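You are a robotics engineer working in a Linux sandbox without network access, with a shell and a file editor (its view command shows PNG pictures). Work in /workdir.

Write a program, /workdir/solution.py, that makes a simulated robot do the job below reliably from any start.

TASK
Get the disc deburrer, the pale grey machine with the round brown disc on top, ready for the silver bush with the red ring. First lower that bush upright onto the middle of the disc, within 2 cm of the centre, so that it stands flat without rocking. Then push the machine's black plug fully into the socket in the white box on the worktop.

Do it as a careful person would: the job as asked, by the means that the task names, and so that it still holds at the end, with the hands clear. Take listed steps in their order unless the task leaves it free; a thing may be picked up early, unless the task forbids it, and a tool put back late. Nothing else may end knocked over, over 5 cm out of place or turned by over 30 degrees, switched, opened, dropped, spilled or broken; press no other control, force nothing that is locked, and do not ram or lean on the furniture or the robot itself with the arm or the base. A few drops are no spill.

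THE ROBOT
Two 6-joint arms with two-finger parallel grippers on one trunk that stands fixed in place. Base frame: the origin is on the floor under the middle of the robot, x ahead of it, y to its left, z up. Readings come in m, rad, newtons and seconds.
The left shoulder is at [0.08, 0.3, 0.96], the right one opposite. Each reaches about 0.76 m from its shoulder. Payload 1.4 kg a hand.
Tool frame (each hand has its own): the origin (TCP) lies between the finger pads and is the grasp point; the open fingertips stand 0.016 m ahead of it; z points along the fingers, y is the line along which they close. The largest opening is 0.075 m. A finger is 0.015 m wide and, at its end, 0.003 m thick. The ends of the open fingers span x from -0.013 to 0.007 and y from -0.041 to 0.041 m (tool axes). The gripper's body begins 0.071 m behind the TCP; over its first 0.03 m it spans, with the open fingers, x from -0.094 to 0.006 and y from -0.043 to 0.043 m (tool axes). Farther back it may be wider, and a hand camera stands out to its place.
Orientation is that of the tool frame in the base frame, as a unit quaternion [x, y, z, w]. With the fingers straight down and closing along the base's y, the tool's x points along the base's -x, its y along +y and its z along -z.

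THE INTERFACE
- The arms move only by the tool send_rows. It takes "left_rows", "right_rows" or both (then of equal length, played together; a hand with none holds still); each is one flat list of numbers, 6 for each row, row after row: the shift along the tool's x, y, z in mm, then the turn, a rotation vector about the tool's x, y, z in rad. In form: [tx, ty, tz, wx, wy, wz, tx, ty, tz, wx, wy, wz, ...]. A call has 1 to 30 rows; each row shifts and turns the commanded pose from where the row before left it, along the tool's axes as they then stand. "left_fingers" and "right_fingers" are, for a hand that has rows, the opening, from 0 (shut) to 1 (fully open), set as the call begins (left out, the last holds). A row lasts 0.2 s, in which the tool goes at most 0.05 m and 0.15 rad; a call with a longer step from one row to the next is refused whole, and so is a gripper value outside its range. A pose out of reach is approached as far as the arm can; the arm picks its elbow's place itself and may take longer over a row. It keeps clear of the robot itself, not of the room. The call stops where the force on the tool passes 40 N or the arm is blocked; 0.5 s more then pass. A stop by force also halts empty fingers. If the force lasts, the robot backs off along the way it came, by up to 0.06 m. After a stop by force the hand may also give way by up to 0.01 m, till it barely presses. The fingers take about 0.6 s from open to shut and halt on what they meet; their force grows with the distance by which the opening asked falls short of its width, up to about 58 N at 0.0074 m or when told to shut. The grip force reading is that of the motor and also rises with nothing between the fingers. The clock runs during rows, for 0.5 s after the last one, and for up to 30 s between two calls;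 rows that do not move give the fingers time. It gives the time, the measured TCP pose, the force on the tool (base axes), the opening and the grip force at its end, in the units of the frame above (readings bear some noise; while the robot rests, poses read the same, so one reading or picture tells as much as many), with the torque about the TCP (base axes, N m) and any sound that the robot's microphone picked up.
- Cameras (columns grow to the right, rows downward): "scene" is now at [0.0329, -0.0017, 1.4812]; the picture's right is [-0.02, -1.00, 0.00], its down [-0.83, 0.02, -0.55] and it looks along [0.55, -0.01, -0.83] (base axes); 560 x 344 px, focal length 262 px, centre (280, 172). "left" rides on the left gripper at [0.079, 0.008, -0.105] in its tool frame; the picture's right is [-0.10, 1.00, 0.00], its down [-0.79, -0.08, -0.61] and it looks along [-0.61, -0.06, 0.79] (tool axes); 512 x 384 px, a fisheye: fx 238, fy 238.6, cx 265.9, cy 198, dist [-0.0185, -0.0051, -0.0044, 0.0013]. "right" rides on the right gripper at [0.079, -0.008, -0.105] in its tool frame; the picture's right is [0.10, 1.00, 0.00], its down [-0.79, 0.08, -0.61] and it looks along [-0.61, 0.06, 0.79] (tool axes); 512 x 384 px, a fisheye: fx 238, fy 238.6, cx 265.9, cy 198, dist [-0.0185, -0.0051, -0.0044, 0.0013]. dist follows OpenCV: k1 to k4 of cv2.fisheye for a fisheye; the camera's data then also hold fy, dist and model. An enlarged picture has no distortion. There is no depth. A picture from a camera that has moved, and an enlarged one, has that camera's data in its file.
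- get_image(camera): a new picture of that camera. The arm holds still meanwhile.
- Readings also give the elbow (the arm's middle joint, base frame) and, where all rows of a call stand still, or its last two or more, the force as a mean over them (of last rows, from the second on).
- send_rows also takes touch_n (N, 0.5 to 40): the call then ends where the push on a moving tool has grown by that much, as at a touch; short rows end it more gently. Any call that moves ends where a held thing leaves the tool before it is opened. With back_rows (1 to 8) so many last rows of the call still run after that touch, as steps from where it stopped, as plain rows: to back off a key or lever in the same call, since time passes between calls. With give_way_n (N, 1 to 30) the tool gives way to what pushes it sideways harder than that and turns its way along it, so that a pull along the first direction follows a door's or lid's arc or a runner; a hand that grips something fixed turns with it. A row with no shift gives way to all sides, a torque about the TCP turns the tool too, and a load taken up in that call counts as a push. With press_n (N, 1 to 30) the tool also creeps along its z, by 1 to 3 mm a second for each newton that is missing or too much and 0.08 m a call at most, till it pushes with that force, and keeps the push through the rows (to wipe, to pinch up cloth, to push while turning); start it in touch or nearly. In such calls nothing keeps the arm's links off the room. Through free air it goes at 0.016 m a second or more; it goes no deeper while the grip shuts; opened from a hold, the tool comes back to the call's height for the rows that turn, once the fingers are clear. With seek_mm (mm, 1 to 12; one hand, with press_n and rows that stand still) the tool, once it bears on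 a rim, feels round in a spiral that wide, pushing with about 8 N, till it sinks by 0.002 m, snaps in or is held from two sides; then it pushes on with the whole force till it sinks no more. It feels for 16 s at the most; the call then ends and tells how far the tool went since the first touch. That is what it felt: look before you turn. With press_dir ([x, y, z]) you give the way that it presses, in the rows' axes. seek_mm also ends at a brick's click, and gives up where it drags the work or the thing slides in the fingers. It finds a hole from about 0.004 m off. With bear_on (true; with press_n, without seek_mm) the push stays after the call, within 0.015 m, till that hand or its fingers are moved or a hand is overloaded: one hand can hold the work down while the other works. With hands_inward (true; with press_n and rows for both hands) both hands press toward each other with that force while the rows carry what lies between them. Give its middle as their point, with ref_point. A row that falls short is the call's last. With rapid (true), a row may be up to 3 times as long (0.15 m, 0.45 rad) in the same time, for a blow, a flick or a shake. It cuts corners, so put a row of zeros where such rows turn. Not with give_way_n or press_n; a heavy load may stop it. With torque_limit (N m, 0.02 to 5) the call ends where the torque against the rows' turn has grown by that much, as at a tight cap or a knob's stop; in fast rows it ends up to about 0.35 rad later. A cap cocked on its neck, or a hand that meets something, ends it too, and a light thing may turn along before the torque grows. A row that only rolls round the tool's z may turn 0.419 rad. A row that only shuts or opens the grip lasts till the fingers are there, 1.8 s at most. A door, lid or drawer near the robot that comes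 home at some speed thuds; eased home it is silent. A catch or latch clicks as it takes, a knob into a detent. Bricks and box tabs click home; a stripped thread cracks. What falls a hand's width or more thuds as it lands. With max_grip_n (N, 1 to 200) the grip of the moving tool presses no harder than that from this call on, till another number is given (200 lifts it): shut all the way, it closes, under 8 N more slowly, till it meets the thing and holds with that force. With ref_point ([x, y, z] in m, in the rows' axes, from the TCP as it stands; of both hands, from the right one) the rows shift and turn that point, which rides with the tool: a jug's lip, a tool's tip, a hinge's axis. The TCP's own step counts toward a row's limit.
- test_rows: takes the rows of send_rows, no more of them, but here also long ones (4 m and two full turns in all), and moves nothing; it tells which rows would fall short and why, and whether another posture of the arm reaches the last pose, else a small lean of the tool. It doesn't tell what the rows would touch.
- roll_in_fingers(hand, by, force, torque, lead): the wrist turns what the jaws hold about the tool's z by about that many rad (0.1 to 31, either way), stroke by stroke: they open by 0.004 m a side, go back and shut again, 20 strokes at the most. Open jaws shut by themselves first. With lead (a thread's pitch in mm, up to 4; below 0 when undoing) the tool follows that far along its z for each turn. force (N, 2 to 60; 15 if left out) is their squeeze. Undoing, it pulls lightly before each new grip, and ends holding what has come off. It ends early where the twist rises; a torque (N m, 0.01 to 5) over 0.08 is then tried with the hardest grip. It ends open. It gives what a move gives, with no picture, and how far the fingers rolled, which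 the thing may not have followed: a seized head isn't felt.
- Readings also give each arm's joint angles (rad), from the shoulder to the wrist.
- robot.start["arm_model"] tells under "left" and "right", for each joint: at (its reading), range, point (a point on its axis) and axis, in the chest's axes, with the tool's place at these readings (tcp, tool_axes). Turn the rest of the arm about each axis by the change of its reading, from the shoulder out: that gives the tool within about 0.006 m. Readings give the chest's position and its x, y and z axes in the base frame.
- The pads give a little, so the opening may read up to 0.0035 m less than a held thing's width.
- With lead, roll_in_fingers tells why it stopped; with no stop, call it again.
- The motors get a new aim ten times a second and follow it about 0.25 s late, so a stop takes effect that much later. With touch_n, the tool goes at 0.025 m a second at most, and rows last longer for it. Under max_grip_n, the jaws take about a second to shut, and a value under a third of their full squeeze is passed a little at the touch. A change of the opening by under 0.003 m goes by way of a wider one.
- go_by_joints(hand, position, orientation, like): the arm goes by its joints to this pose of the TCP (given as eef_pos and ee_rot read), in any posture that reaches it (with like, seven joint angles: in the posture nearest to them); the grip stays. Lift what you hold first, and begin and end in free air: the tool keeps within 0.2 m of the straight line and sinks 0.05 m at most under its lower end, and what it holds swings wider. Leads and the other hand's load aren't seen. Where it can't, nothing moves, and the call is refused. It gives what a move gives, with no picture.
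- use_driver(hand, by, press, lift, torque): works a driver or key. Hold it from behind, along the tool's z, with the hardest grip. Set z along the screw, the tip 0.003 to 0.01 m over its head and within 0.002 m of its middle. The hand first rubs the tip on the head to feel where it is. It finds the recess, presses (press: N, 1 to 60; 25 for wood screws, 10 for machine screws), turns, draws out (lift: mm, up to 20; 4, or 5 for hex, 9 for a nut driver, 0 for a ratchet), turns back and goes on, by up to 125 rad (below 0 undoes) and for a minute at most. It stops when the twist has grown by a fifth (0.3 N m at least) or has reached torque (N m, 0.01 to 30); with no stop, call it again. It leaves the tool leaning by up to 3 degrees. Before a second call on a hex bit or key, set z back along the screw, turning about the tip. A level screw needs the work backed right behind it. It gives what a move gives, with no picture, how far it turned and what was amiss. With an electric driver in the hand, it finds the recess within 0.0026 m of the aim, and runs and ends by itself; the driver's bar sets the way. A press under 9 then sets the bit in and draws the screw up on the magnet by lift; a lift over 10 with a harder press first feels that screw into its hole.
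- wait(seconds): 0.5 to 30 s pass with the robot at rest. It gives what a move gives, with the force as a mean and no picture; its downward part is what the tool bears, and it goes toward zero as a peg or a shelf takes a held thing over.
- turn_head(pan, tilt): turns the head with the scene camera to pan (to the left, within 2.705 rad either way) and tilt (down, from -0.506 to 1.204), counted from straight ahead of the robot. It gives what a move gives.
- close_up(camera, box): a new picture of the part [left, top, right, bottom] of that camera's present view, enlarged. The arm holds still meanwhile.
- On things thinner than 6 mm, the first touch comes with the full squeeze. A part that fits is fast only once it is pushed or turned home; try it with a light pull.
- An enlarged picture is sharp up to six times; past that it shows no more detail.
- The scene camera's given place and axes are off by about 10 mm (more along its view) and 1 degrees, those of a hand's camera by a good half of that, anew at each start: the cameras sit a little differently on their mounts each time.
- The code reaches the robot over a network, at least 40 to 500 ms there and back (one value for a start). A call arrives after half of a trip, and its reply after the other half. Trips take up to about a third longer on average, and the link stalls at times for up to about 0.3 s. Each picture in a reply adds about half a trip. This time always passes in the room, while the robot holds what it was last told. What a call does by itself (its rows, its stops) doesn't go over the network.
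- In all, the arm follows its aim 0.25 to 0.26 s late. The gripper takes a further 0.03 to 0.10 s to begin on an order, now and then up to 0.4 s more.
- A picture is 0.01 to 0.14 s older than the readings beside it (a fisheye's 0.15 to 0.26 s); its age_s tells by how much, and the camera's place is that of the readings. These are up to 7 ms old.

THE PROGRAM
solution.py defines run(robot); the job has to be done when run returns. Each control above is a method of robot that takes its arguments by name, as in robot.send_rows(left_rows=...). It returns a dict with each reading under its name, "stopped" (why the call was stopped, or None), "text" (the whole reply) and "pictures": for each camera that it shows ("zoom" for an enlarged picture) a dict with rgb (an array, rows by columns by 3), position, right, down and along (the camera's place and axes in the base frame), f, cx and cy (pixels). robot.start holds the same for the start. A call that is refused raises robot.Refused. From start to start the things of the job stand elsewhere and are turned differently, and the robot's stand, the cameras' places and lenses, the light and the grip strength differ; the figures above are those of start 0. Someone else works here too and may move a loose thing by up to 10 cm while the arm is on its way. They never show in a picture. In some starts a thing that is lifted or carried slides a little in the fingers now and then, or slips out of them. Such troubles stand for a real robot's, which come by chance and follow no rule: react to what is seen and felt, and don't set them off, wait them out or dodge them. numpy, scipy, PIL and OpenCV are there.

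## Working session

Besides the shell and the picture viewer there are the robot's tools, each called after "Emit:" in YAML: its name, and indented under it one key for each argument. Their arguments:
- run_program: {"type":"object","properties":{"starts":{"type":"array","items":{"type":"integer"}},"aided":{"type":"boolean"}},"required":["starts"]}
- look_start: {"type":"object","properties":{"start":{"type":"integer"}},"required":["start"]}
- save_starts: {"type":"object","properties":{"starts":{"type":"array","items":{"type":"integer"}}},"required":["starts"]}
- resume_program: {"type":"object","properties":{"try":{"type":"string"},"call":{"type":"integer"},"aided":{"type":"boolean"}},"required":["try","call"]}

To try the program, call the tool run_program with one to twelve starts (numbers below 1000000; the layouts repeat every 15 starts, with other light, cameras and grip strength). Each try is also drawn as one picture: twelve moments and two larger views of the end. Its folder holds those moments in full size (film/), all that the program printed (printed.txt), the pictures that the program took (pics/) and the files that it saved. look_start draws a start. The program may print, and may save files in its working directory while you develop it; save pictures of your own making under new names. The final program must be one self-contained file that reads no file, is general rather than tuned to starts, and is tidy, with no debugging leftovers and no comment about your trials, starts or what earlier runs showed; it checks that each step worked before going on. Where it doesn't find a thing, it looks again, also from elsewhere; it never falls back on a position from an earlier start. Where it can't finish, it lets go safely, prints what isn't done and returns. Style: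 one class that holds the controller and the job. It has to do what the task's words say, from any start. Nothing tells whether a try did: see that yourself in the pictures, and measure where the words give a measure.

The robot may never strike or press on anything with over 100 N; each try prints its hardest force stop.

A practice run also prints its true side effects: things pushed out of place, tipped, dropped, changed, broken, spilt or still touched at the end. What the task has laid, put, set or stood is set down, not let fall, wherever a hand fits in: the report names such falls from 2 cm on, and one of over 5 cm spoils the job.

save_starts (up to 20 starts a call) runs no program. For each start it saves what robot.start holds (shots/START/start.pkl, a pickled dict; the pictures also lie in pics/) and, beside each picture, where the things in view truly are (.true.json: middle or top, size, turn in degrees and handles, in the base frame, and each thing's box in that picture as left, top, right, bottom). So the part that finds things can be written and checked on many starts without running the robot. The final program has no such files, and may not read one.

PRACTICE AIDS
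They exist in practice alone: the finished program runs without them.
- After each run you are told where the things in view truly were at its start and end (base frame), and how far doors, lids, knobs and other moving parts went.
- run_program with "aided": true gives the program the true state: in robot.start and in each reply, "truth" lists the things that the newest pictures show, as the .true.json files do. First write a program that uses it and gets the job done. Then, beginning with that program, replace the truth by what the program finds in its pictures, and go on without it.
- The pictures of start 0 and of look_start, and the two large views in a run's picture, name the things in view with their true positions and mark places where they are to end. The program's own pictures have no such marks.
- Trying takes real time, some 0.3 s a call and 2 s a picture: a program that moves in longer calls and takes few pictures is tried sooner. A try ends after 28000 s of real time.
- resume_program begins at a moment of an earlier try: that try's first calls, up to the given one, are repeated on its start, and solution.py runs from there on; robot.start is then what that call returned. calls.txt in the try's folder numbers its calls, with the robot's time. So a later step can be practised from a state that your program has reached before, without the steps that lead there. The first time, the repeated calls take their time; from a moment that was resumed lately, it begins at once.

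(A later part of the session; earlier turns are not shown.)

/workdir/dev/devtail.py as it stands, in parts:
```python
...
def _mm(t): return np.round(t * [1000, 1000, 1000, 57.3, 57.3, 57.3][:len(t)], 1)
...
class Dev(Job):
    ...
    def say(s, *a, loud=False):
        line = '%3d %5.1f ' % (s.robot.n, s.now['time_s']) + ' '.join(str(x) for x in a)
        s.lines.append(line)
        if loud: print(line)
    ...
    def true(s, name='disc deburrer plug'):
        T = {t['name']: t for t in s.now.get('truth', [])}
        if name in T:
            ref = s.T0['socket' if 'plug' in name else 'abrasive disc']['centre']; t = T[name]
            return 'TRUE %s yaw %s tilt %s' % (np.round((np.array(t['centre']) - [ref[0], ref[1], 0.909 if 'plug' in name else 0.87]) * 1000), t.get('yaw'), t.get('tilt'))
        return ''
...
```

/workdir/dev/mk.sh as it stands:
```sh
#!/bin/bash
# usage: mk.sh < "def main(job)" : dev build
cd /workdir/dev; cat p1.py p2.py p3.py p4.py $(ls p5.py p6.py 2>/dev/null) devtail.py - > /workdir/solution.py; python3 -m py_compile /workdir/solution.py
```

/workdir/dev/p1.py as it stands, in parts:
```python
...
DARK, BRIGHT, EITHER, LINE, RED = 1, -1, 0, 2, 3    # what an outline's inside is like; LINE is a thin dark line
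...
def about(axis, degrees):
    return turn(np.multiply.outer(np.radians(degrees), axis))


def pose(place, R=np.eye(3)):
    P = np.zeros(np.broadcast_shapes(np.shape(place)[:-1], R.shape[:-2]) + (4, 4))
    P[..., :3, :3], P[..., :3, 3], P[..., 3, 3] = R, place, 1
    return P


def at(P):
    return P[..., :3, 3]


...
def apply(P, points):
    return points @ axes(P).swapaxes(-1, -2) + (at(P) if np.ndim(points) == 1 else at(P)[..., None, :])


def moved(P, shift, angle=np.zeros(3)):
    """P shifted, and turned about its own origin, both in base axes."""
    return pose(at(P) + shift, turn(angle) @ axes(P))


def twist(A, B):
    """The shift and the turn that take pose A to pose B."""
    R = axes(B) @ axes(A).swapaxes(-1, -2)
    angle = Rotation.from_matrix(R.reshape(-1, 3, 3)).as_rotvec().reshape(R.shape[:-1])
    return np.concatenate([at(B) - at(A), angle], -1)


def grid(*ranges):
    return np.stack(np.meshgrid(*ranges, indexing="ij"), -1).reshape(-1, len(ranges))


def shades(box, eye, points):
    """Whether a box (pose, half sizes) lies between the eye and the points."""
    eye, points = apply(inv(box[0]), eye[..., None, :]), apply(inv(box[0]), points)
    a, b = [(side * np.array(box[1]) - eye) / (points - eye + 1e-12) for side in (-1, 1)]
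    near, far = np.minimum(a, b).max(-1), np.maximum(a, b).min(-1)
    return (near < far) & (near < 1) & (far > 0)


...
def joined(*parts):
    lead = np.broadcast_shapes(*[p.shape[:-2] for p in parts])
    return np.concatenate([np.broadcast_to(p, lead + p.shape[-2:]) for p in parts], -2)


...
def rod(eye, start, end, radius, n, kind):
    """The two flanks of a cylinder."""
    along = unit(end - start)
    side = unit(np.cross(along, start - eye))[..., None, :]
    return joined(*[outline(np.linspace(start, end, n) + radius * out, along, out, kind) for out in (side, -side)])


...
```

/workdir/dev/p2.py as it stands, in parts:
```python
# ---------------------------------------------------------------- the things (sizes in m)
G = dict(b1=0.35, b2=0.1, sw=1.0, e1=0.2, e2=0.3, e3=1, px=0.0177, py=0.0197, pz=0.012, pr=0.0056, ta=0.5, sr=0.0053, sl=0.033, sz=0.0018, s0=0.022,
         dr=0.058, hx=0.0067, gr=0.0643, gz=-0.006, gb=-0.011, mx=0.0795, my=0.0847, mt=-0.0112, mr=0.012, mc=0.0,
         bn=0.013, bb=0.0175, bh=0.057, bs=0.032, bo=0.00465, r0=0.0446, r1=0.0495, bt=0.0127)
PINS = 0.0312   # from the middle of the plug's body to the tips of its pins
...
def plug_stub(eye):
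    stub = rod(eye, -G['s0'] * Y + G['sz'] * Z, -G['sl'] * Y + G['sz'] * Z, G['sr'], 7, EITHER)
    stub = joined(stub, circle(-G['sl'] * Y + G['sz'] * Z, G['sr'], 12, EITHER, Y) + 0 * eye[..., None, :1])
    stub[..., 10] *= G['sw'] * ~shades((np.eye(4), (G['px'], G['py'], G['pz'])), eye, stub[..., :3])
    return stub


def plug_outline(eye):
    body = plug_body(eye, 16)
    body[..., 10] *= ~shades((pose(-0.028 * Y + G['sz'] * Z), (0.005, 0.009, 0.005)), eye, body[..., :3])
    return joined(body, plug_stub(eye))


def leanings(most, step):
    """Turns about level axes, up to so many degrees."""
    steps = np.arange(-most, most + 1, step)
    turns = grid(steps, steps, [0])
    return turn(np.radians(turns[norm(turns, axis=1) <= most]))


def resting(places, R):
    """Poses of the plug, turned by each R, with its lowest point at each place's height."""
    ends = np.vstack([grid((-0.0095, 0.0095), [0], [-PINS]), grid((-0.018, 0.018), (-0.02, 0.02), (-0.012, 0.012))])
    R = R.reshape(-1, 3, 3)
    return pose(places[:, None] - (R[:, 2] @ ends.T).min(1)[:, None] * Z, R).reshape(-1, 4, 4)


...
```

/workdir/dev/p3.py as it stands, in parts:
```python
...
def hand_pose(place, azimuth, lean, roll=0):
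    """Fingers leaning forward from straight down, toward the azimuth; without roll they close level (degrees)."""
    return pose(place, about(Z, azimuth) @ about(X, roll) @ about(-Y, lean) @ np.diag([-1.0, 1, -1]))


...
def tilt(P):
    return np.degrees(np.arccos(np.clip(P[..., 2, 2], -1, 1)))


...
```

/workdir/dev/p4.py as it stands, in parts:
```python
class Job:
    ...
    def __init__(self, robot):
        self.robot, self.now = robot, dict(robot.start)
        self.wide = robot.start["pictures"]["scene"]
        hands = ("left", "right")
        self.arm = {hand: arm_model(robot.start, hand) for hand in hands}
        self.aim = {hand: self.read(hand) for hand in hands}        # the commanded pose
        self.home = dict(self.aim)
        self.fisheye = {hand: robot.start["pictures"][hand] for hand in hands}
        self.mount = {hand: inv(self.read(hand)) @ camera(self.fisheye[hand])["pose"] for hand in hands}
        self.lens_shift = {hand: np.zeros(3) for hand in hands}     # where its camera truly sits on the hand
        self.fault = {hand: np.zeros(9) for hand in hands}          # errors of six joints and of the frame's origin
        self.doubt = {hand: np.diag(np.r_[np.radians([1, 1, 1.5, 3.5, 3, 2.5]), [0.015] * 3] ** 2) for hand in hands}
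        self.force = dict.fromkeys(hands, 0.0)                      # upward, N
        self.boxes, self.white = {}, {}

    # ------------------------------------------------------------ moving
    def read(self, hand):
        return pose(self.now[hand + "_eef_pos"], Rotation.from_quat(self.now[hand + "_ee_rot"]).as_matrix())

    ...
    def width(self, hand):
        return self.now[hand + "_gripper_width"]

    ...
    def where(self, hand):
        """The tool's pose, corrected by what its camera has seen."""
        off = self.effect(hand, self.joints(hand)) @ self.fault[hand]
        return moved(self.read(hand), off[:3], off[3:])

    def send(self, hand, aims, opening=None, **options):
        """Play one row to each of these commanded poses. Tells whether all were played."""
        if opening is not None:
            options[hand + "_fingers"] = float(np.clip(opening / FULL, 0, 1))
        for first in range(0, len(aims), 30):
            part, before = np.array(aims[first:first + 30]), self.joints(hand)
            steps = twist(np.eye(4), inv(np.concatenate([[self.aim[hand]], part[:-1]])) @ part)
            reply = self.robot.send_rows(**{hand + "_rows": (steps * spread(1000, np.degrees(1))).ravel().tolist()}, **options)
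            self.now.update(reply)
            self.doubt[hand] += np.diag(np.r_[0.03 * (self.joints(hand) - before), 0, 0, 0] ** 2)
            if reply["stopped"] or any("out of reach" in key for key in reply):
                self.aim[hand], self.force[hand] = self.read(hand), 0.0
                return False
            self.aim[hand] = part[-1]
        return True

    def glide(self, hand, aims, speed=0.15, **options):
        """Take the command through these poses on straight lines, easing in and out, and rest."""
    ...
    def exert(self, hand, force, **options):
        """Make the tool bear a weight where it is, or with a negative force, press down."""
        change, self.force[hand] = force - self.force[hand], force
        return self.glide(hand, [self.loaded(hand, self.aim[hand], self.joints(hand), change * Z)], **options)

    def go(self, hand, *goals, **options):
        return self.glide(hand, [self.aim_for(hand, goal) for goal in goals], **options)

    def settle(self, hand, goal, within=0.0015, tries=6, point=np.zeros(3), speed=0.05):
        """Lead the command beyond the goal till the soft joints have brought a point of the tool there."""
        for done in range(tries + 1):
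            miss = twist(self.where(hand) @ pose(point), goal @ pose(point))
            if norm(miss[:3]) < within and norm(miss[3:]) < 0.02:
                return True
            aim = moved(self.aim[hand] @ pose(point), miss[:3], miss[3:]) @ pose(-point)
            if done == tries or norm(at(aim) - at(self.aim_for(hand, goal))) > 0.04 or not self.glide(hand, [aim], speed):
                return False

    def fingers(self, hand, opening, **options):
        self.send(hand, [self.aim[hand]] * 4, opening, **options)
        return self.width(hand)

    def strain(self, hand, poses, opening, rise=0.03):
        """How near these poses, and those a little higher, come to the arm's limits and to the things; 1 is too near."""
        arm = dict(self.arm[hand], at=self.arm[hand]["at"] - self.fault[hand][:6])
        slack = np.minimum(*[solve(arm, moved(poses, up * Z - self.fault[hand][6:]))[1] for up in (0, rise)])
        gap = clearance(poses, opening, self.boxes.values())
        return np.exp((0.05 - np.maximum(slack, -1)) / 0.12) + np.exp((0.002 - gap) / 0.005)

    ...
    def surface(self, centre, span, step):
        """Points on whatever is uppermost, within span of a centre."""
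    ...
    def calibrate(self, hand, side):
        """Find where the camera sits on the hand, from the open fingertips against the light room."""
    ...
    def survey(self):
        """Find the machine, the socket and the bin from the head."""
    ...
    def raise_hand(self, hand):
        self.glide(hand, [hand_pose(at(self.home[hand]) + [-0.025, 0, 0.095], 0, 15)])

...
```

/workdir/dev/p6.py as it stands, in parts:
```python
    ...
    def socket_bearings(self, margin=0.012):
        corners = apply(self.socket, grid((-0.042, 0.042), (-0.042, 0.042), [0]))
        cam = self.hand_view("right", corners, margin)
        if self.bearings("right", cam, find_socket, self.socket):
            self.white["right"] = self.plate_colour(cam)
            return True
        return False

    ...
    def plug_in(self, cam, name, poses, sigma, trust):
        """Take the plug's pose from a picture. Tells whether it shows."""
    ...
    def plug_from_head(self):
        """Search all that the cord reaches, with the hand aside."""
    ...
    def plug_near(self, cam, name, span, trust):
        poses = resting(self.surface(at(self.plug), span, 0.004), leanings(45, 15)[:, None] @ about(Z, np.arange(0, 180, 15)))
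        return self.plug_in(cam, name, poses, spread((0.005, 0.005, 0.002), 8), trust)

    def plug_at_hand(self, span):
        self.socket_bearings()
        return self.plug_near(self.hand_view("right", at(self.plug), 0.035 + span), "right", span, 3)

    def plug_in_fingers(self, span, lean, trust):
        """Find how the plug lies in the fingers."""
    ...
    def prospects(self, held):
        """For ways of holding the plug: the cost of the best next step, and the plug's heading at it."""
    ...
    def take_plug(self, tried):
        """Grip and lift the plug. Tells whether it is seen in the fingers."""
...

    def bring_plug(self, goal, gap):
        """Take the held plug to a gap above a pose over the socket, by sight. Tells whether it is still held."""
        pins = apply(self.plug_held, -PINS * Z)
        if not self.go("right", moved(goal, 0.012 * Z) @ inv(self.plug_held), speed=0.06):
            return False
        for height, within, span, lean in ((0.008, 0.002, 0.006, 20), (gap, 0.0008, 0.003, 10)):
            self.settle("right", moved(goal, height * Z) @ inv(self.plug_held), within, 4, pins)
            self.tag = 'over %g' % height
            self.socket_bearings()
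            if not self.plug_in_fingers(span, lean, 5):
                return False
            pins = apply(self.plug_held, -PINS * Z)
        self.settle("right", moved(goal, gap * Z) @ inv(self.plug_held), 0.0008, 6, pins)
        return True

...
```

View /workdir/dev/t.png

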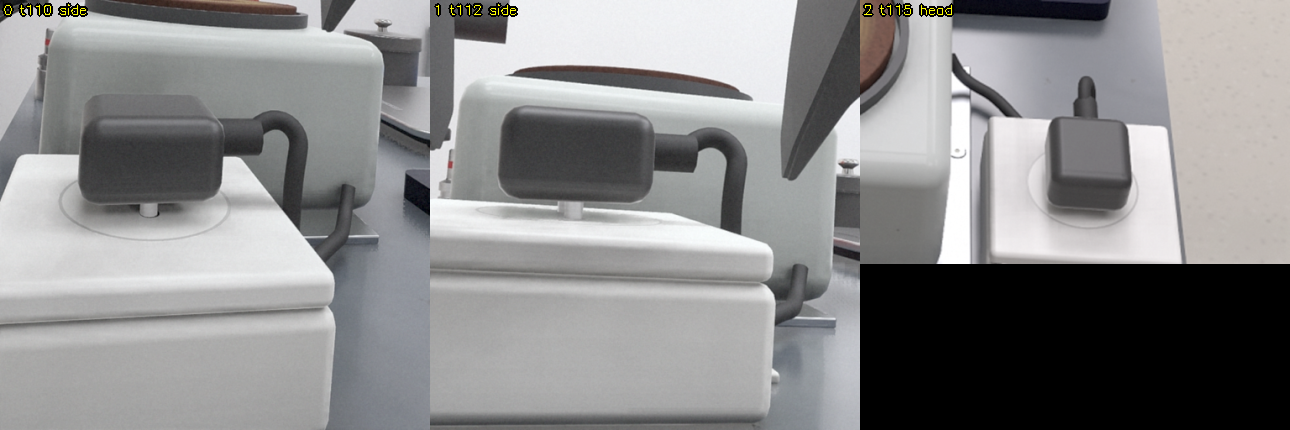

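```bash
cd /workdir/dev
python3 - <<'E'
s=open('p2.py').read()
s=s.replace('''    return joined(body, plug_stub(eye))''','''    pins = joined(*[rod(eye, np.array([x, 0, -0.013]), np.array([x, 0, -0.028]), G['pin'], 9, EITHER) for x in (-0.0095, 0.0095)])
    pins[..., 10] *= G['pw'] * ~shades((np.eye(4), (G['px'], G['py'], G['pz'])), eye, pins[..., :3])
    return joined(body, plug_stub(eye), pins)''')
s=s.replace("G = dict(","G = dict(pin=0.0024, pw=0.6, ")
open('p2.py','w').write(s)
s=open('p4.py').read()
s=s.replace('''            self.now.update(reply)
''','''            self.now.update(reply)
            self.snapped |= "snap" in str(reply.get("heard"))
''')
s=s.replace('''        self.boxes, self.white = {}, {}
''','''        self.boxes, self.white, self.snapped = {}, {}, False
''')
s=s.replace('''            miss = twist(self.where(hand) @ pose(point), goal @ pose(point))
            if norm(miss[:3]) < within and''','''            miss = twist(self.where(hand) @ pose(point), goal @ pose(point))
            if norm(miss[:3] / within) < 1 and''')
open('p4.py','w').write(s)
s=open('p6.py').read()
s=s.replace('''        poses = resting(self.surface(at(self.plug), span, 0.004), leanings(45, 15)[:, None] @ about(Z, np.arange(0, 180, 15)))
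        return self.plug_in(cam, name, poses,''','''        poses = resting(self.surface(at(self.plug), span, 0.004), leanings(45, 15)[:, None] @ about(Z, np.arange(0, 180, 15)))
        poses = np.concatenate([poses, self.seat(0, np.arange(0, 0.02, 0.002))])
        return self.plug_in(cam, name, poses,''')
a=s.index('    def bring_plug')
s=s[:a]+'''    def seat(self, exit, depth=0.0):
        """The plug's pose on the middle of the socket, with the cord leaving at this heading and the pins so deep."""
        return self.socket @ pose(np.multiply.outer(PINS - depth, Z), about(Z, 90 + exit))

    def pins(self):
        """Where the plug's pins end, from the middle of the socket."""
        return apply(inv(self.socket) @ self.plug, -PINS * Z)

    def entered(self):
        return norm(self.pins()[:2]) < 0.005 and self.pins()[2] < -0.004 and tilt(self.plug) < 12

    def hold_at(self, goal, within, tries):
        """Bring the held plug's pins to a pose."""
        self.settle("right", goal @ inv(self.plug_held), within, tries, apply(self.plug_held, -PINS * Z))

    def sight(self, span, lean):
        self.socket_bearings()
        return self.width("right") > 0.03 and self.plug_in_fingers(span, lean, 5)

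    def put_plug(self):
        """Put the held plug into the socket, or if the hand cannot turn it that far, stand it there better turned."""
        exit = self.prospects(self.plug_held[None])[1][0]
        goal = moved(self.seat(exit), 0.008 * X * (exit != 0))
        self.say('put', exit, loud=True)
        self.tag = 'over'
        if not self.go("right", moved(goal, 0.012 * Z) @ inv(self.plug_held), speed=0.06):
            return
        self.hold_at(moved(goal, 0.008 * Z), (0.003, 0.003, 0.005), 3)
        if not self.sight(0.006, 20):
            return
        if exit != 0:
            self.hold_at(moved(goal, 0.001 * Z), 0.003, 3)
            self.exert("right", -1, speed=0.03)
            return
        for miss in (0, 1, -1):
            self.hold_at(moved(goal, [0.002 * miss, 0, 0.004]), (0.001, 0.001, 0.004), 5)
            self.tag = 'aim'
            if not self.sight(0.003, 10):
                return
            self.hold_at(moved(goal, [0.002 * miss, 0, 0.002]), (0.001, 0.001, 0.004), 5)
            self.say('aimed', _mm(apply(self.where('right') @ self.plug_held, -PINS * Z) - at(self.socket)), self.true(), loud=True)
            self.glide("right", [moved(self.aim["right"], -0.006 * Z)], 0.02)
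            self.exert("right", -9, speed=0.05)
            self.tag = 'pushed'
            if not self.sight(0.003, 10):
                return
            self.say('pushed', _mm(self.pins()), self.true(), loud=True)
            self.exert("right", 0)
            if self.entered():
                return

    def press_home(self):
        """Push on the plug's back with the shut fingertips."""
        tip, top = np.array([0.005, 0, 0.016]), apply(self.plug, 0.012 * Z)
        azimuth, lean = grid(np.arange(-20, 41, 5), np.arange(10, 60, 5)).T
        poses = hand_pose(np.r_[at(self.socket)[:2], top[2]], azimuth, lean) @ pose(-tip)
        goal = poses[np.argmin(self.strain("right", poses, 0.0) + (lean / 70) ** 2)]
        self.go("right", moved(goal, 0.025 * Z), speed=0.08)
        self.fingers("right", 0)
        self.settle("right", moved(goal, 0.01 * Z), (0.003, 0.003, 0.005), 2, tip)
        self.socket_bearings()
        self.settle("right", moved(goal, 0.003 * Z), (0.0015, 0.0015, 0.004), 4, tip)
        self.glide("right", [moved(self.aim["right"], -0.006 * Z)], 0.03)
        for f in PUSH:
            ok = self.exert("right", f, speed=0.1)
            self.say(f, 'tip', _mm(apply(self.where('right'), tip) - at(self.socket)), 'lag %.0f' % (1000 * norm(at(self.aim['right']) - at(self.read('right')))), self.now['right_ft_force'], self.true(), loud=True)
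            if not ok or self.snapped:
                break
        self.exert("right", 0)
        self.go("right", moved(goal, 0.03 * Z), speed=0.08)
        return self.snapped

    def plug_up(self):
        self.raise_hand("right")
        self.calibrate("right", -1)
        self.plug_from_head()
        tried = []
        for _ in range(6):
            if self.entered():
                self.press_home()
                return
            if self.take_plug(tried):
                self.put_plug()
            self.fingers("right", 0.068)
            self.force["right"] = 0.0
            self.say('open', self.true(), loud=True)
            here = self.where("right")
            self.plug = here @ self.plug_held if self.width("right") < 0 else self.plug
            self.go("right", moved(here, max(0.005, self.plug[2, 3] + 0.05 - here[2, 3]) * Z), speed=0.06)
            self.tag = 'left'
            if not self.plug_at_hand(0.032):
                self.plug_from_head()
        raise RuntimeError("the plug is not in its socket")
'''
open('p6.py','w').write(s)
E
cat > exp5.py <<'E'
PUSH=(-8,-14,-18,-21,-24,-27,-30)
def main(job):
    job.survey(); job.plug_up()
E
bash mk.sh < exp5.py
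```

```text
(no output)
```

Emit:
run_program:
  starts: [12,6,25]
  aided: true

```text
start 12: the program ran to its end; ended at 178 s after 134 calls; force stops 0; side effects: none; picture: runs/022_start12/film.png
truly, at the start (base frame, m): red-ringed short bush middle [0.524, 0.12, 0.899], turned -163.0 degrees; abrasive disc middle [0.597, 0.0, 0.961], turned to 0.0 degrees (shut 0.0, open 360.0); disc deburrer plug middle [0.671, -0.136, 0.891], turned 96.0 degrees; socket middle [0.557, -0.147, 0.898], turned 90.0 degrees; reject bin middle [0.64, 0.26, 0.915], turned 90.0 degrees; suction head middle [0.595, -0.53, 0.89], turned 90.0 degrees; vent button middle [0.595, -0.53, 0.922], slid to -0.0 (shut 0.0, open 0.003); machined bush middle [0.8, -0.142, 0.902], turned 90.0 degrees; finished part carrier middle [0.8, -0.11, 0.876], turned 90.0 degrees
truly, at the end (base frame, m): red-ringed short bush middle [0.524, 0.12, 0.899], turned -163.0 degrees; abrasive disc middle [0.597, 0.0, 0.961], turned to 0.0 degrees (shut 0.0, open 360.0); disc deburrer plug middle [0.557, -0.147, 0.912], turned 90.0 degrees; socket middle [0.557, -0.147, 0.898], turned 90.0 degrees; disc deburrer cord middle [0.625, -0.132, 0.895]; reject bin middle [0.64, 0.26, 0.915], turned 90.0 degrees; machined bush middle [0.8, -0.142, 0.902], turned 90.0 degrees; finished part carrier middle [0.8, -0.11, 0.876], turned 90.0 degrees; machined bush middle [0.868, -0.142, 0.902], turned 90.0 degrees; machined bush middle [0.868, -0.077, 0.902], turned 90.0 degrees; square cover plate middle [0.876, -0.31, 0.871], turned 86.0 degrees; parts scale middle [0.87, 0.09, 0.879], turned 90.0 degrees; square cover plate middle [0.878, -0.415, 0.871], turned 91.0 degrees
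truly, parts that move: abrasive disc turns from 0 (shut) to 360 (open) degrees: 0 at the start, 0 to 0 on the way, 0 at the end; vent button slides from 0 (shut) to 3 (open) mm: -0 at the start, -0 to -0 on the way, -0 at the end; parts scale tare button slides from 0 (shut) to 2 (open) mm: -0 at the start, -0 to -0 on the way, -0 at the end
 12  11.3 plan D e 6 50 55 0 cost 0.49 future 0.19 strain 0.11 next 0
 19  26.7 open TRUE [114.  11. -18.] yaw 96.0 tilt 0
 22  27.8 plan A e 11 10 45 0 cost 0.00 future 0.20 strain 0.44 next 0
 36  50.4 width 0.0354 TRUE [113.  12. -17.] yaw 100.0 tilt 1
 38  52.3 put 0
 49  69.3 aimed [-0.2  0.2  3.2] TRUE [ 0.  2. 26.] yaw 89.0 tilt 0
 53  73.9 pushed [ -1.5   2.  -10.2] TRUE [ 0.  0. 15.] yaw 90.0 tilt 1
 55  78.8 open TRUE [39.  1. 19.] yaw 80.0 tilt 17
 58  80.5 plan A e -12 -10 40 0 cost 0.15 future 0.22 strain 0.08 next 0
 69  97.1 width 0.0373 TRUE [40.  2. 20.] yaw 80.0 tilt 16
 71  98.2 put 0
 82 112.0 aimed [ 0.3 -0.5  2.2] TRUE [ 3.  0. 23.] yaw 90.0 tilt 2
 86 116.1 pushed [ 2.6 -0.   0.9] TRUE [ 5.  0. 21.] yaw 90.0 tilt 3
 98 130.5 aimed [ 2.2 -0.   2.1] TRUE [ 4.  0. 23.] yaw 89.0 tilt 2
102 134.7 pushed [5.2 1.2 0.9] TRUE [ 7.  1. 21.] yaw 89.0 tilt 3
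113 147.7 aimed [-2.2 -0.5  0.9] TRUE [ 0.  1. 21.] yaw 91.0 tilt 2
117 151.9 pushed [ -4.5  -0.6 -11. ] TRUE [-1.  0. 12.] yaw 90.0 tilt 2
119 156.4 open TRUE [-1.  0. 12.] yaw 90.0 tilt 3
129 170.2 -8 tip [-0.9  0.1 30.3] lag 49 [2.1, 0.8, 9.3] TRUE [-1.  0.  9.] yaw 90.0 tilt 2
130 171.7 -14 tip [-1.1 -1.4 26.5] lag 82 [-0.2, -1.2, 15.6] TRUE [0. 0. 8.] yaw 90.0 tilt 1
131 173.0 -18 tip [-1.8 -1.8 23. ] lag 103 [-4.5, -1.9, 18.3] TRUE [0. 0. 7.] yaw 90.0 tilt 1
132 174.2 SEND right True None ['heard: snap']
132 174.2 -21 tip [-3.1 -0.9 16. ] lag 114 [-1.0, -1.0, 22.1] TRUE [0. 0. 3.] yaw 90.0 tilt 0

start 6: the program ran to its end; ended at 358 s after 204 calls; force stops 0; side effects: none; picture: runs/022_start6/film.png
truly, at the start (base frame, m): red-ringed short bush middle [0.577, 0.139, 0.899], turned 96.0 degrees; abrasive disc middle [0.597, 0.0, 0.961], turned to 0.0 degrees (shut 0.0, open 360.0); disc deburrer plug middle [0.652, -0.14, 0.891], turned 154.0 degrees; socket middle [0.557, -0.147, 0.898], turned 90.0 degrees; reject bin middle [0.64, 0.26, 0.915], turned 90.0 degrees; suction head middle [0.595, -0.53, 0.89], turned 90.0 degrees; vent button middle [0.595, -0.53, 0.922], slid to -0.0 (shut 0.0, open 0.003); disc deburrer cord middle [0.656, -0.115, 0.887]; machined bush middle [0.8, -0.142, 0.902], turned 90.0 degrees; finished part carrier middle [0.8, -0.11, 0.876], turned 90.0 degrees
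truly, at the end (base frame, m): red-ringed short bush middle [0.577, 0.139, 0.899], turned 96.0 degrees; abrasive disc middle [0.597, 0.0, 0.961], turned to 0.0 degrees (shut 0.0, open 360.0); disc deburrer plug middle [0.557, -0.147, 0.912], turned 90.0 degrees; socket middle [0.557, -0.147, 0.898], turned 90.0 degrees; disc deburrer cord middle [0.623, -0.133, 0.893]; reject bin middle [0.64, 0.26, 0.915], turned 90.0 degrees; machined bush middle [0.8, -0.142, 0.902], turned 90.0 degrees; finished part carrier middle [0.8, -0.11, 0.876], turned 90.0 degrees; machined bush middle [0.868, -0.142, 0.902], turned 90.0 degrees; machined bush middle [0.868, -0.077, 0.902], turned 90.0 degrees; square cover plate middle [0.876, -0.31, 0.871], turned 86.0 degrees; parts scale middle [0.87, 0.09, 0.879], turned 90.0 degrees; square cover plate middle [0.878, -0.415, 0.871], turned 91.0 degrees
truly, parts that move: abrasive disc turns from 0 (shut) to 360 (open) degrees: 0 at the start, 0 to 0 on the way, 0 at the end; vent button slides from 0 (shut) to 3 (open) mm: -0 at the start, -0 to -0 on the way, -0 at the end; parts scale tare button slides from 0 (shut) to 2 (open) mm: -0 at the start, -0 to -0 on the way, -0 at the end
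60 55 0 cost 0.03 future 0.19 strain 0.50 next 0
 23  38.8 plan A e 72 60 55 0 cost 0.30 future 0.21 strain 0.58 next 0
 26  44.5 plan A e 64 55 50 0 cost 0.13 future 0.19 strain 0.41 next 0
 37  66.4 width 0.0355 TRUE [ 95.   7. -18.] yaw 147.0 tilt 4
 39  68.7 put 0
 51  90.4 aimed [-3.6  1.3  1.7] TRUE [-4.  1. 28.] yaw 87.0 tilt 18
 55  98.0 pushed [-11.5  -2.8  -8.5] TRUE [-12.  -2.  21.] yaw 87.0 tilt 16
 58 102.3 aimed [-15.4   0.3   0.7] TRUE [-15.   0.  27.] yaw 87.0 tilt 17
 62 109.9 pushed [-19.2  -4.6  -5.8] TRUE [-23.  -3.  21.] yaw 88.0 tilt 15
 65 114.1 aimed [-24.5  -1.    2.3] TRUE [-25.  -1.  26.] yaw 88.0 tilt 16
 69 121.7 pushed [-35.6  -1.7  -8.5] TRUE [-33.  -3.  21.] yaw 88.0 tilt 15
 71 127.7 open TRUE [ -6. -27.  23.] yaw 85.0 tilt 43
 78 136.2 plan A e 4 -5 60 30 cost 0.20 future 0.12 strain 0.07 next 0
 86 161.3 width 0.0353 TRUE [ -5. -27.  23.] yaw 83.0 tilt 33
 88 163.0 put 0
 96 175.9 aimed [-0.1  0.1  5.3] TRUE [ 0.  1. 27.] yaw 89.0 tilt 2
100 184.0 pushed [-1.1 -1.6 -9.7] TRUE [ 1.  0. 16.] yaw 89.0 tilt 3
102 190.4 open TRUE [-13.  -9.  23.] yaw 87.0 tilt 9
105 192.6 plan A e 0 0 65 0 cost 0.11 future 0.15 strain 0.01 next 0
114 210.6 width 0.0353 TRUE [-12. -10.  22.] yaw 88.0 tilt 2
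116 212.3 put 0
129 233.0 aimed [-1.6 -0.3  0.8] TRUE [-1.  0. 22.] yaw 88.0 tilt 6
133 238.5 pushed [-0.7 -0.5  0.1] TRUE [-1. -1. 21.] yaw 88.0 tilt 5
146 259.8 aimed [-0.8 -0.2 -0.3] TRUE [-1.  0. 21.] yaw 90.0 tilt 2
150 265.2 pushed [-2.7 -0.5 -4.9] TRUE [ 0.  0. 20.] yaw 90.0 tilt 2
152 271.9 open TRUE [-13.  -1.  22.] yaw 84.0 tilt 3
155 273.8 plan A e 1 0 35 0 cost 0.00 future 0.21 strain 0.04 next 0
159 282.1 plan A e -4 -5 35 0 cost 0.00 future 0.21 strain 0.03 next 0
169 300.8 width 0.0352 TRUE [-13.   0.  22.] yaw 84.0 tilt 3
171 302.6 put 0
182 320.2 aimed [ 0.5 -0.1  1.5] TRUE [ 2. -1. 23.] yaw 90.0 tilt 1
186 324.9 pushed [ -2.6  -1.6 -13.5] TRUE [ 0.  0. 10.] yaw 90.0 tilt 0
188 331.0 open TRUE [-1.  0. 10.] yaw 90.0 tilt 2
198 347.4 -8 tip [ 0.   0.6 28.8] lag 47 [1.9, 1.6, 10.1] TRUE [0. 0. 9.] yaw 90.0 tilt 1
199 349.2 -14 tip [-0.3  0.9 26.4] lag 80 [-2.2, -0.1, 13.5] TRUE [0. 0. 8.] yaw 90.0 tilt 2
200 350.7 -18 tip [-0.9  1.  24. ] lag 101 [-4.3, -0.3, 19.1] TRUE [0. 1. 7.] yaw 90.0 tilt 2
201 352.3 -21 tip [-1.8  0.4 20.8] lag 115 [-2.1, -0.4, 25.1] TRUE [0. 1. 7.] yaw 90.0 tilt 2
202 353.8 SEND right True None ['heard: snap']
202 353.8 -24 tip [-2.9 -1.  11.2] lag 123 [-3.2, 0.1, 24.6] TRUE [0. 0. 3.] yaw 90.0 tilt 0

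start 25: the program crashed; ended at 390 s after 266 calls; force stops 0; side effects: none; picture: runs/022_start25/film.png
truly, at the start (base frame, m): red-ringed short bush middle [0.524, 0.077, 0.899], turned 143.0 degrees; abrasive disc middle [0.547, -0.05, 0.961], turned to 0.0 degrees (shut 0.0, open 360.0); disc deburrer plug middle [0.599, -0.232, 0.891], turned 114.0 degrees; socket middle [0.507, -0.197, 0.898], turned 90.0 degrees; disc deburrer cord middle [0.617, -0.189, 0.887]; reject bin middle [0.59, 0.21, 0.915], turned 90.0 degrees; suction head middle [0.545, -0.58, 0.89], turned 90.0 degrees; vent button middle [0.545, -0.58, 0.922], slid to -0.0 (shut 0.0, open 0.003); machined bush middle [0.75, -0.192, 0.902], turned 90.0 degrees; finished part carrier middle [0.75, -0.16, 0.876], turned 90.0 degrees; square cover plate middle [0.826, -0.36, 0.871], turned 86.0 degrees; machined bush middle [0.818, -0.192, 0.902], turned 90.0 degrees
truly, at the end (base frame, m): red-ringed short bush middle [0.524, 0.077, 0.899], turned 143.0 degrees; abrasive disc middle [0.547, -0.05, 0.961], turned to 0.0 degrees (shut 0.0, open 360.0); disc deburrer plug middle [0.51, -0.202, 0.928], turned 79.0 degrees; socket middle [0.507, -0.197, 0.898], turned 90.0 degrees; disc deburrer cord middle [0.574, -0.186, 0.903]; machined bush middle [0.75, -0.192, 0.902], turned 90.0 degrees; finished part carrier middle [0.75, -0.16, 0.876], turned 90.0 degrees; reject bin middle [0.59, 0.21, 0.915], turned 90.0 degrees; machined bush middle [0.818, -0.192, 0.902], turned 90.0 degrees; machined bush middle [0.818, -0.127, 0.902], turned 90.0 degrees; square cover plate middle [0.826, -0.36, 0.871], turned 86.0 degrees; suction head middle [0.545, -0.58,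 0.89], turned 90.0 degrees; parts scale middle [0.82, 0.04, 0.879], turned 90.0 degrees; square cover plate middle [0.828, -0.465, 0.871], turned 91.0 degrees
truly, parts that move: abrasive disc turns from 0 (shut) to 360 (open) degrees: 0 at the start, 0 to 0 on the way, 0 at the end; vent button slides from 0 (shut) to 3 (open) mm: -0 at the start, -0 to -0 on the way, -0 at the end
aimed [-0.1 -0.4  5.1] TRUE [ 1.  1. 27.] yaw 91.0 tilt 2
101 140.0 pushed [-1.7 -0.2 -8. ] TRUE [ 1.  0. 16.] yaw 91.0 tilt 2
103 145.9 open TRUE [ 36. -24.  21.] yaw 92.0 tilt 13
106 147.4 plan A e 1 0 30 0 cost 0.00 future 0.21 strain 0.04 next 0
116 165.3 width 0.0354 TRUE [ 35. -24.  21.] yaw 91.0 tilt 14
118 166.9 put 0
130 185.4 aimed [-0.1 -0.9  2.5] TRUE [ 1. -2. 27.] yaw 103.0 tilt 9
134 190.1 pushed [ 0.7 -2.2 -0.1] TRUE [-3. -3. 22.] yaw 103.0 tilt 9
144 205.5 aimed [1.1 0.2 0.5] TRUE [ 2.  0. 24.] yaw 90.0 tilt 7
148 210.3 pushed [ 2.7  0.2 -0.3] TRUE [ 1.  0. 21.] yaw 90.0 tilt 7
156 222.3 aimed [-2.  -0.2 -0.1] TRUE [-1. -2. 25.] yaw 90.0 tilt 4
160 226.8 pushed [-7.2  0.1 -5.8] TRUE [-2.  0. 20.] yaw 90.0 tilt 5
162 232.1 open TRUE [ 20. -10.  21.] yaw 80.0 tilt 6
165 233.7 plan A e -7 -5 60 0 cost 0.01 future 0.15 strain 0.04 next 0
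170 241.2 plan A e 6 5 65 0 cost 0.03 future 0.13 strain 0.02 next 0
173 245.9 plan A e -11 -10 55 0 cost 0.00 future 0.17 strain 0.03 next 0
182 261.3 width 0.0352 TRUE [20. -9. 21.] yaw 80.0 tilt 6
184 262.9 put 0
193 279.6 open TRUE [ 8.  1. 22.] yaw 79.0 tilt 2
196 281.8 plan A e -9 -10 30 0 cost 0.00 future 0.21 strain 0.06 next 0
209 304.4 width 0.0352 TRUE [ 9.  1. 22.] yaw 79.0 tilt 2
211 305.8 put 0
218 315.0 aimed [-0.2  0.4  5.4] TRUE [ 1.  0. 27.] yaw 90.0 tilt 1
222 321.0 pushed [-3.1  0.2 -6.8] TRUE [ 0.  0. 16.] yaw 90.0 tilt 1
224 326.2 open TRUE [ 2. -5. 19.] yaw 81.0 tilt 14
227 328.0 plan A e -7 -10 65 10 cost 0.03 future 0.14 strain 0.06 next 0
236 345.0 width 0.0357 TRUE [ 3. -3. 20.] yaw 81.0 tilt 9
238 346.6 put 0
246 357.6 aimed [-0.3 -0.2  4.8] TRUE [ 1.  0. 27.] yaw 91.0 tilt 3
250 364.6 pushed [-4.2 -1.4 -2.6] TRUE [-3. -1. 22.] yaw 91.0 tilt 3
257 373.7 aimed [2.1 0.2 4.1] TRUE [ 2. -1. 26.] yaw 90.0 tilt 2
261 380.9 pushed [-1.1  0.3 -8.4] TRUE [ 1.  0. 16.] yaw 90.0 tilt 2
263 387.1 open TRUE [ 3. -5. 19.] yaw 79.0 tilt 15
Traceback (most recent call last):
  File "solution.py", line 1185, in run
    main(job)
    ~~~~^^^^^
  File "solution.py", line 1191, in main
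    job.survey(); job.plug_up()
                  ~~~~~~~~~~~^^
  File "solution.py", line 1099, in plug_up
    raise RuntimeError("the plug is not in its socket")
RuntimeError: the plug is not in its socket
```

```bash
cd /workdir; ls; ls dev; wc -l dev/p?.py dev/devtail.py; cat dev/mk.sh
```

```text
__pycache__
dev
pics
runs
shots
solution.py
start0
all.png
base.py
data.py
devtail.py
dv.py
exp1.py
exp2.py
exp3.py
exp4.py
exp5.py
geo.py
ident.py
kin.py
mk.sh
ov.py
p1.py
p2.py
p3.py
p4.py
p5.py
p6.py
plugs.pkl
reach.py
show.py
t.png
t2.png
t_all.py
t_bush.py
t_col.py
t_mach.py
t_plug.py
t_plug2.py
t_plug3.py
t_reach.py
t_reach_b.py
t_sock.py
t_sock2.py
t_stick.py
t_tip.py
tile.py
vis.py
z0.png
  239 dev/p1.py
  221 dev/p2.py
   72 dev/p3.py
  224 dev/p4.py
  116 dev/p5.py
  227 dev/p6.py
   89 dev/devtail.py
 1188 total
#!/bin/bash
# usage: mk.sh < "def main(job)" : dev build
cd /workdir/dev; cat p1.py p2.py p3.py p4.py $(ls p5.py p6.py 2>/dev/null) devtail.py - > /workdir/solution.py; python3 -m py_compile /workdir/solution.py
```

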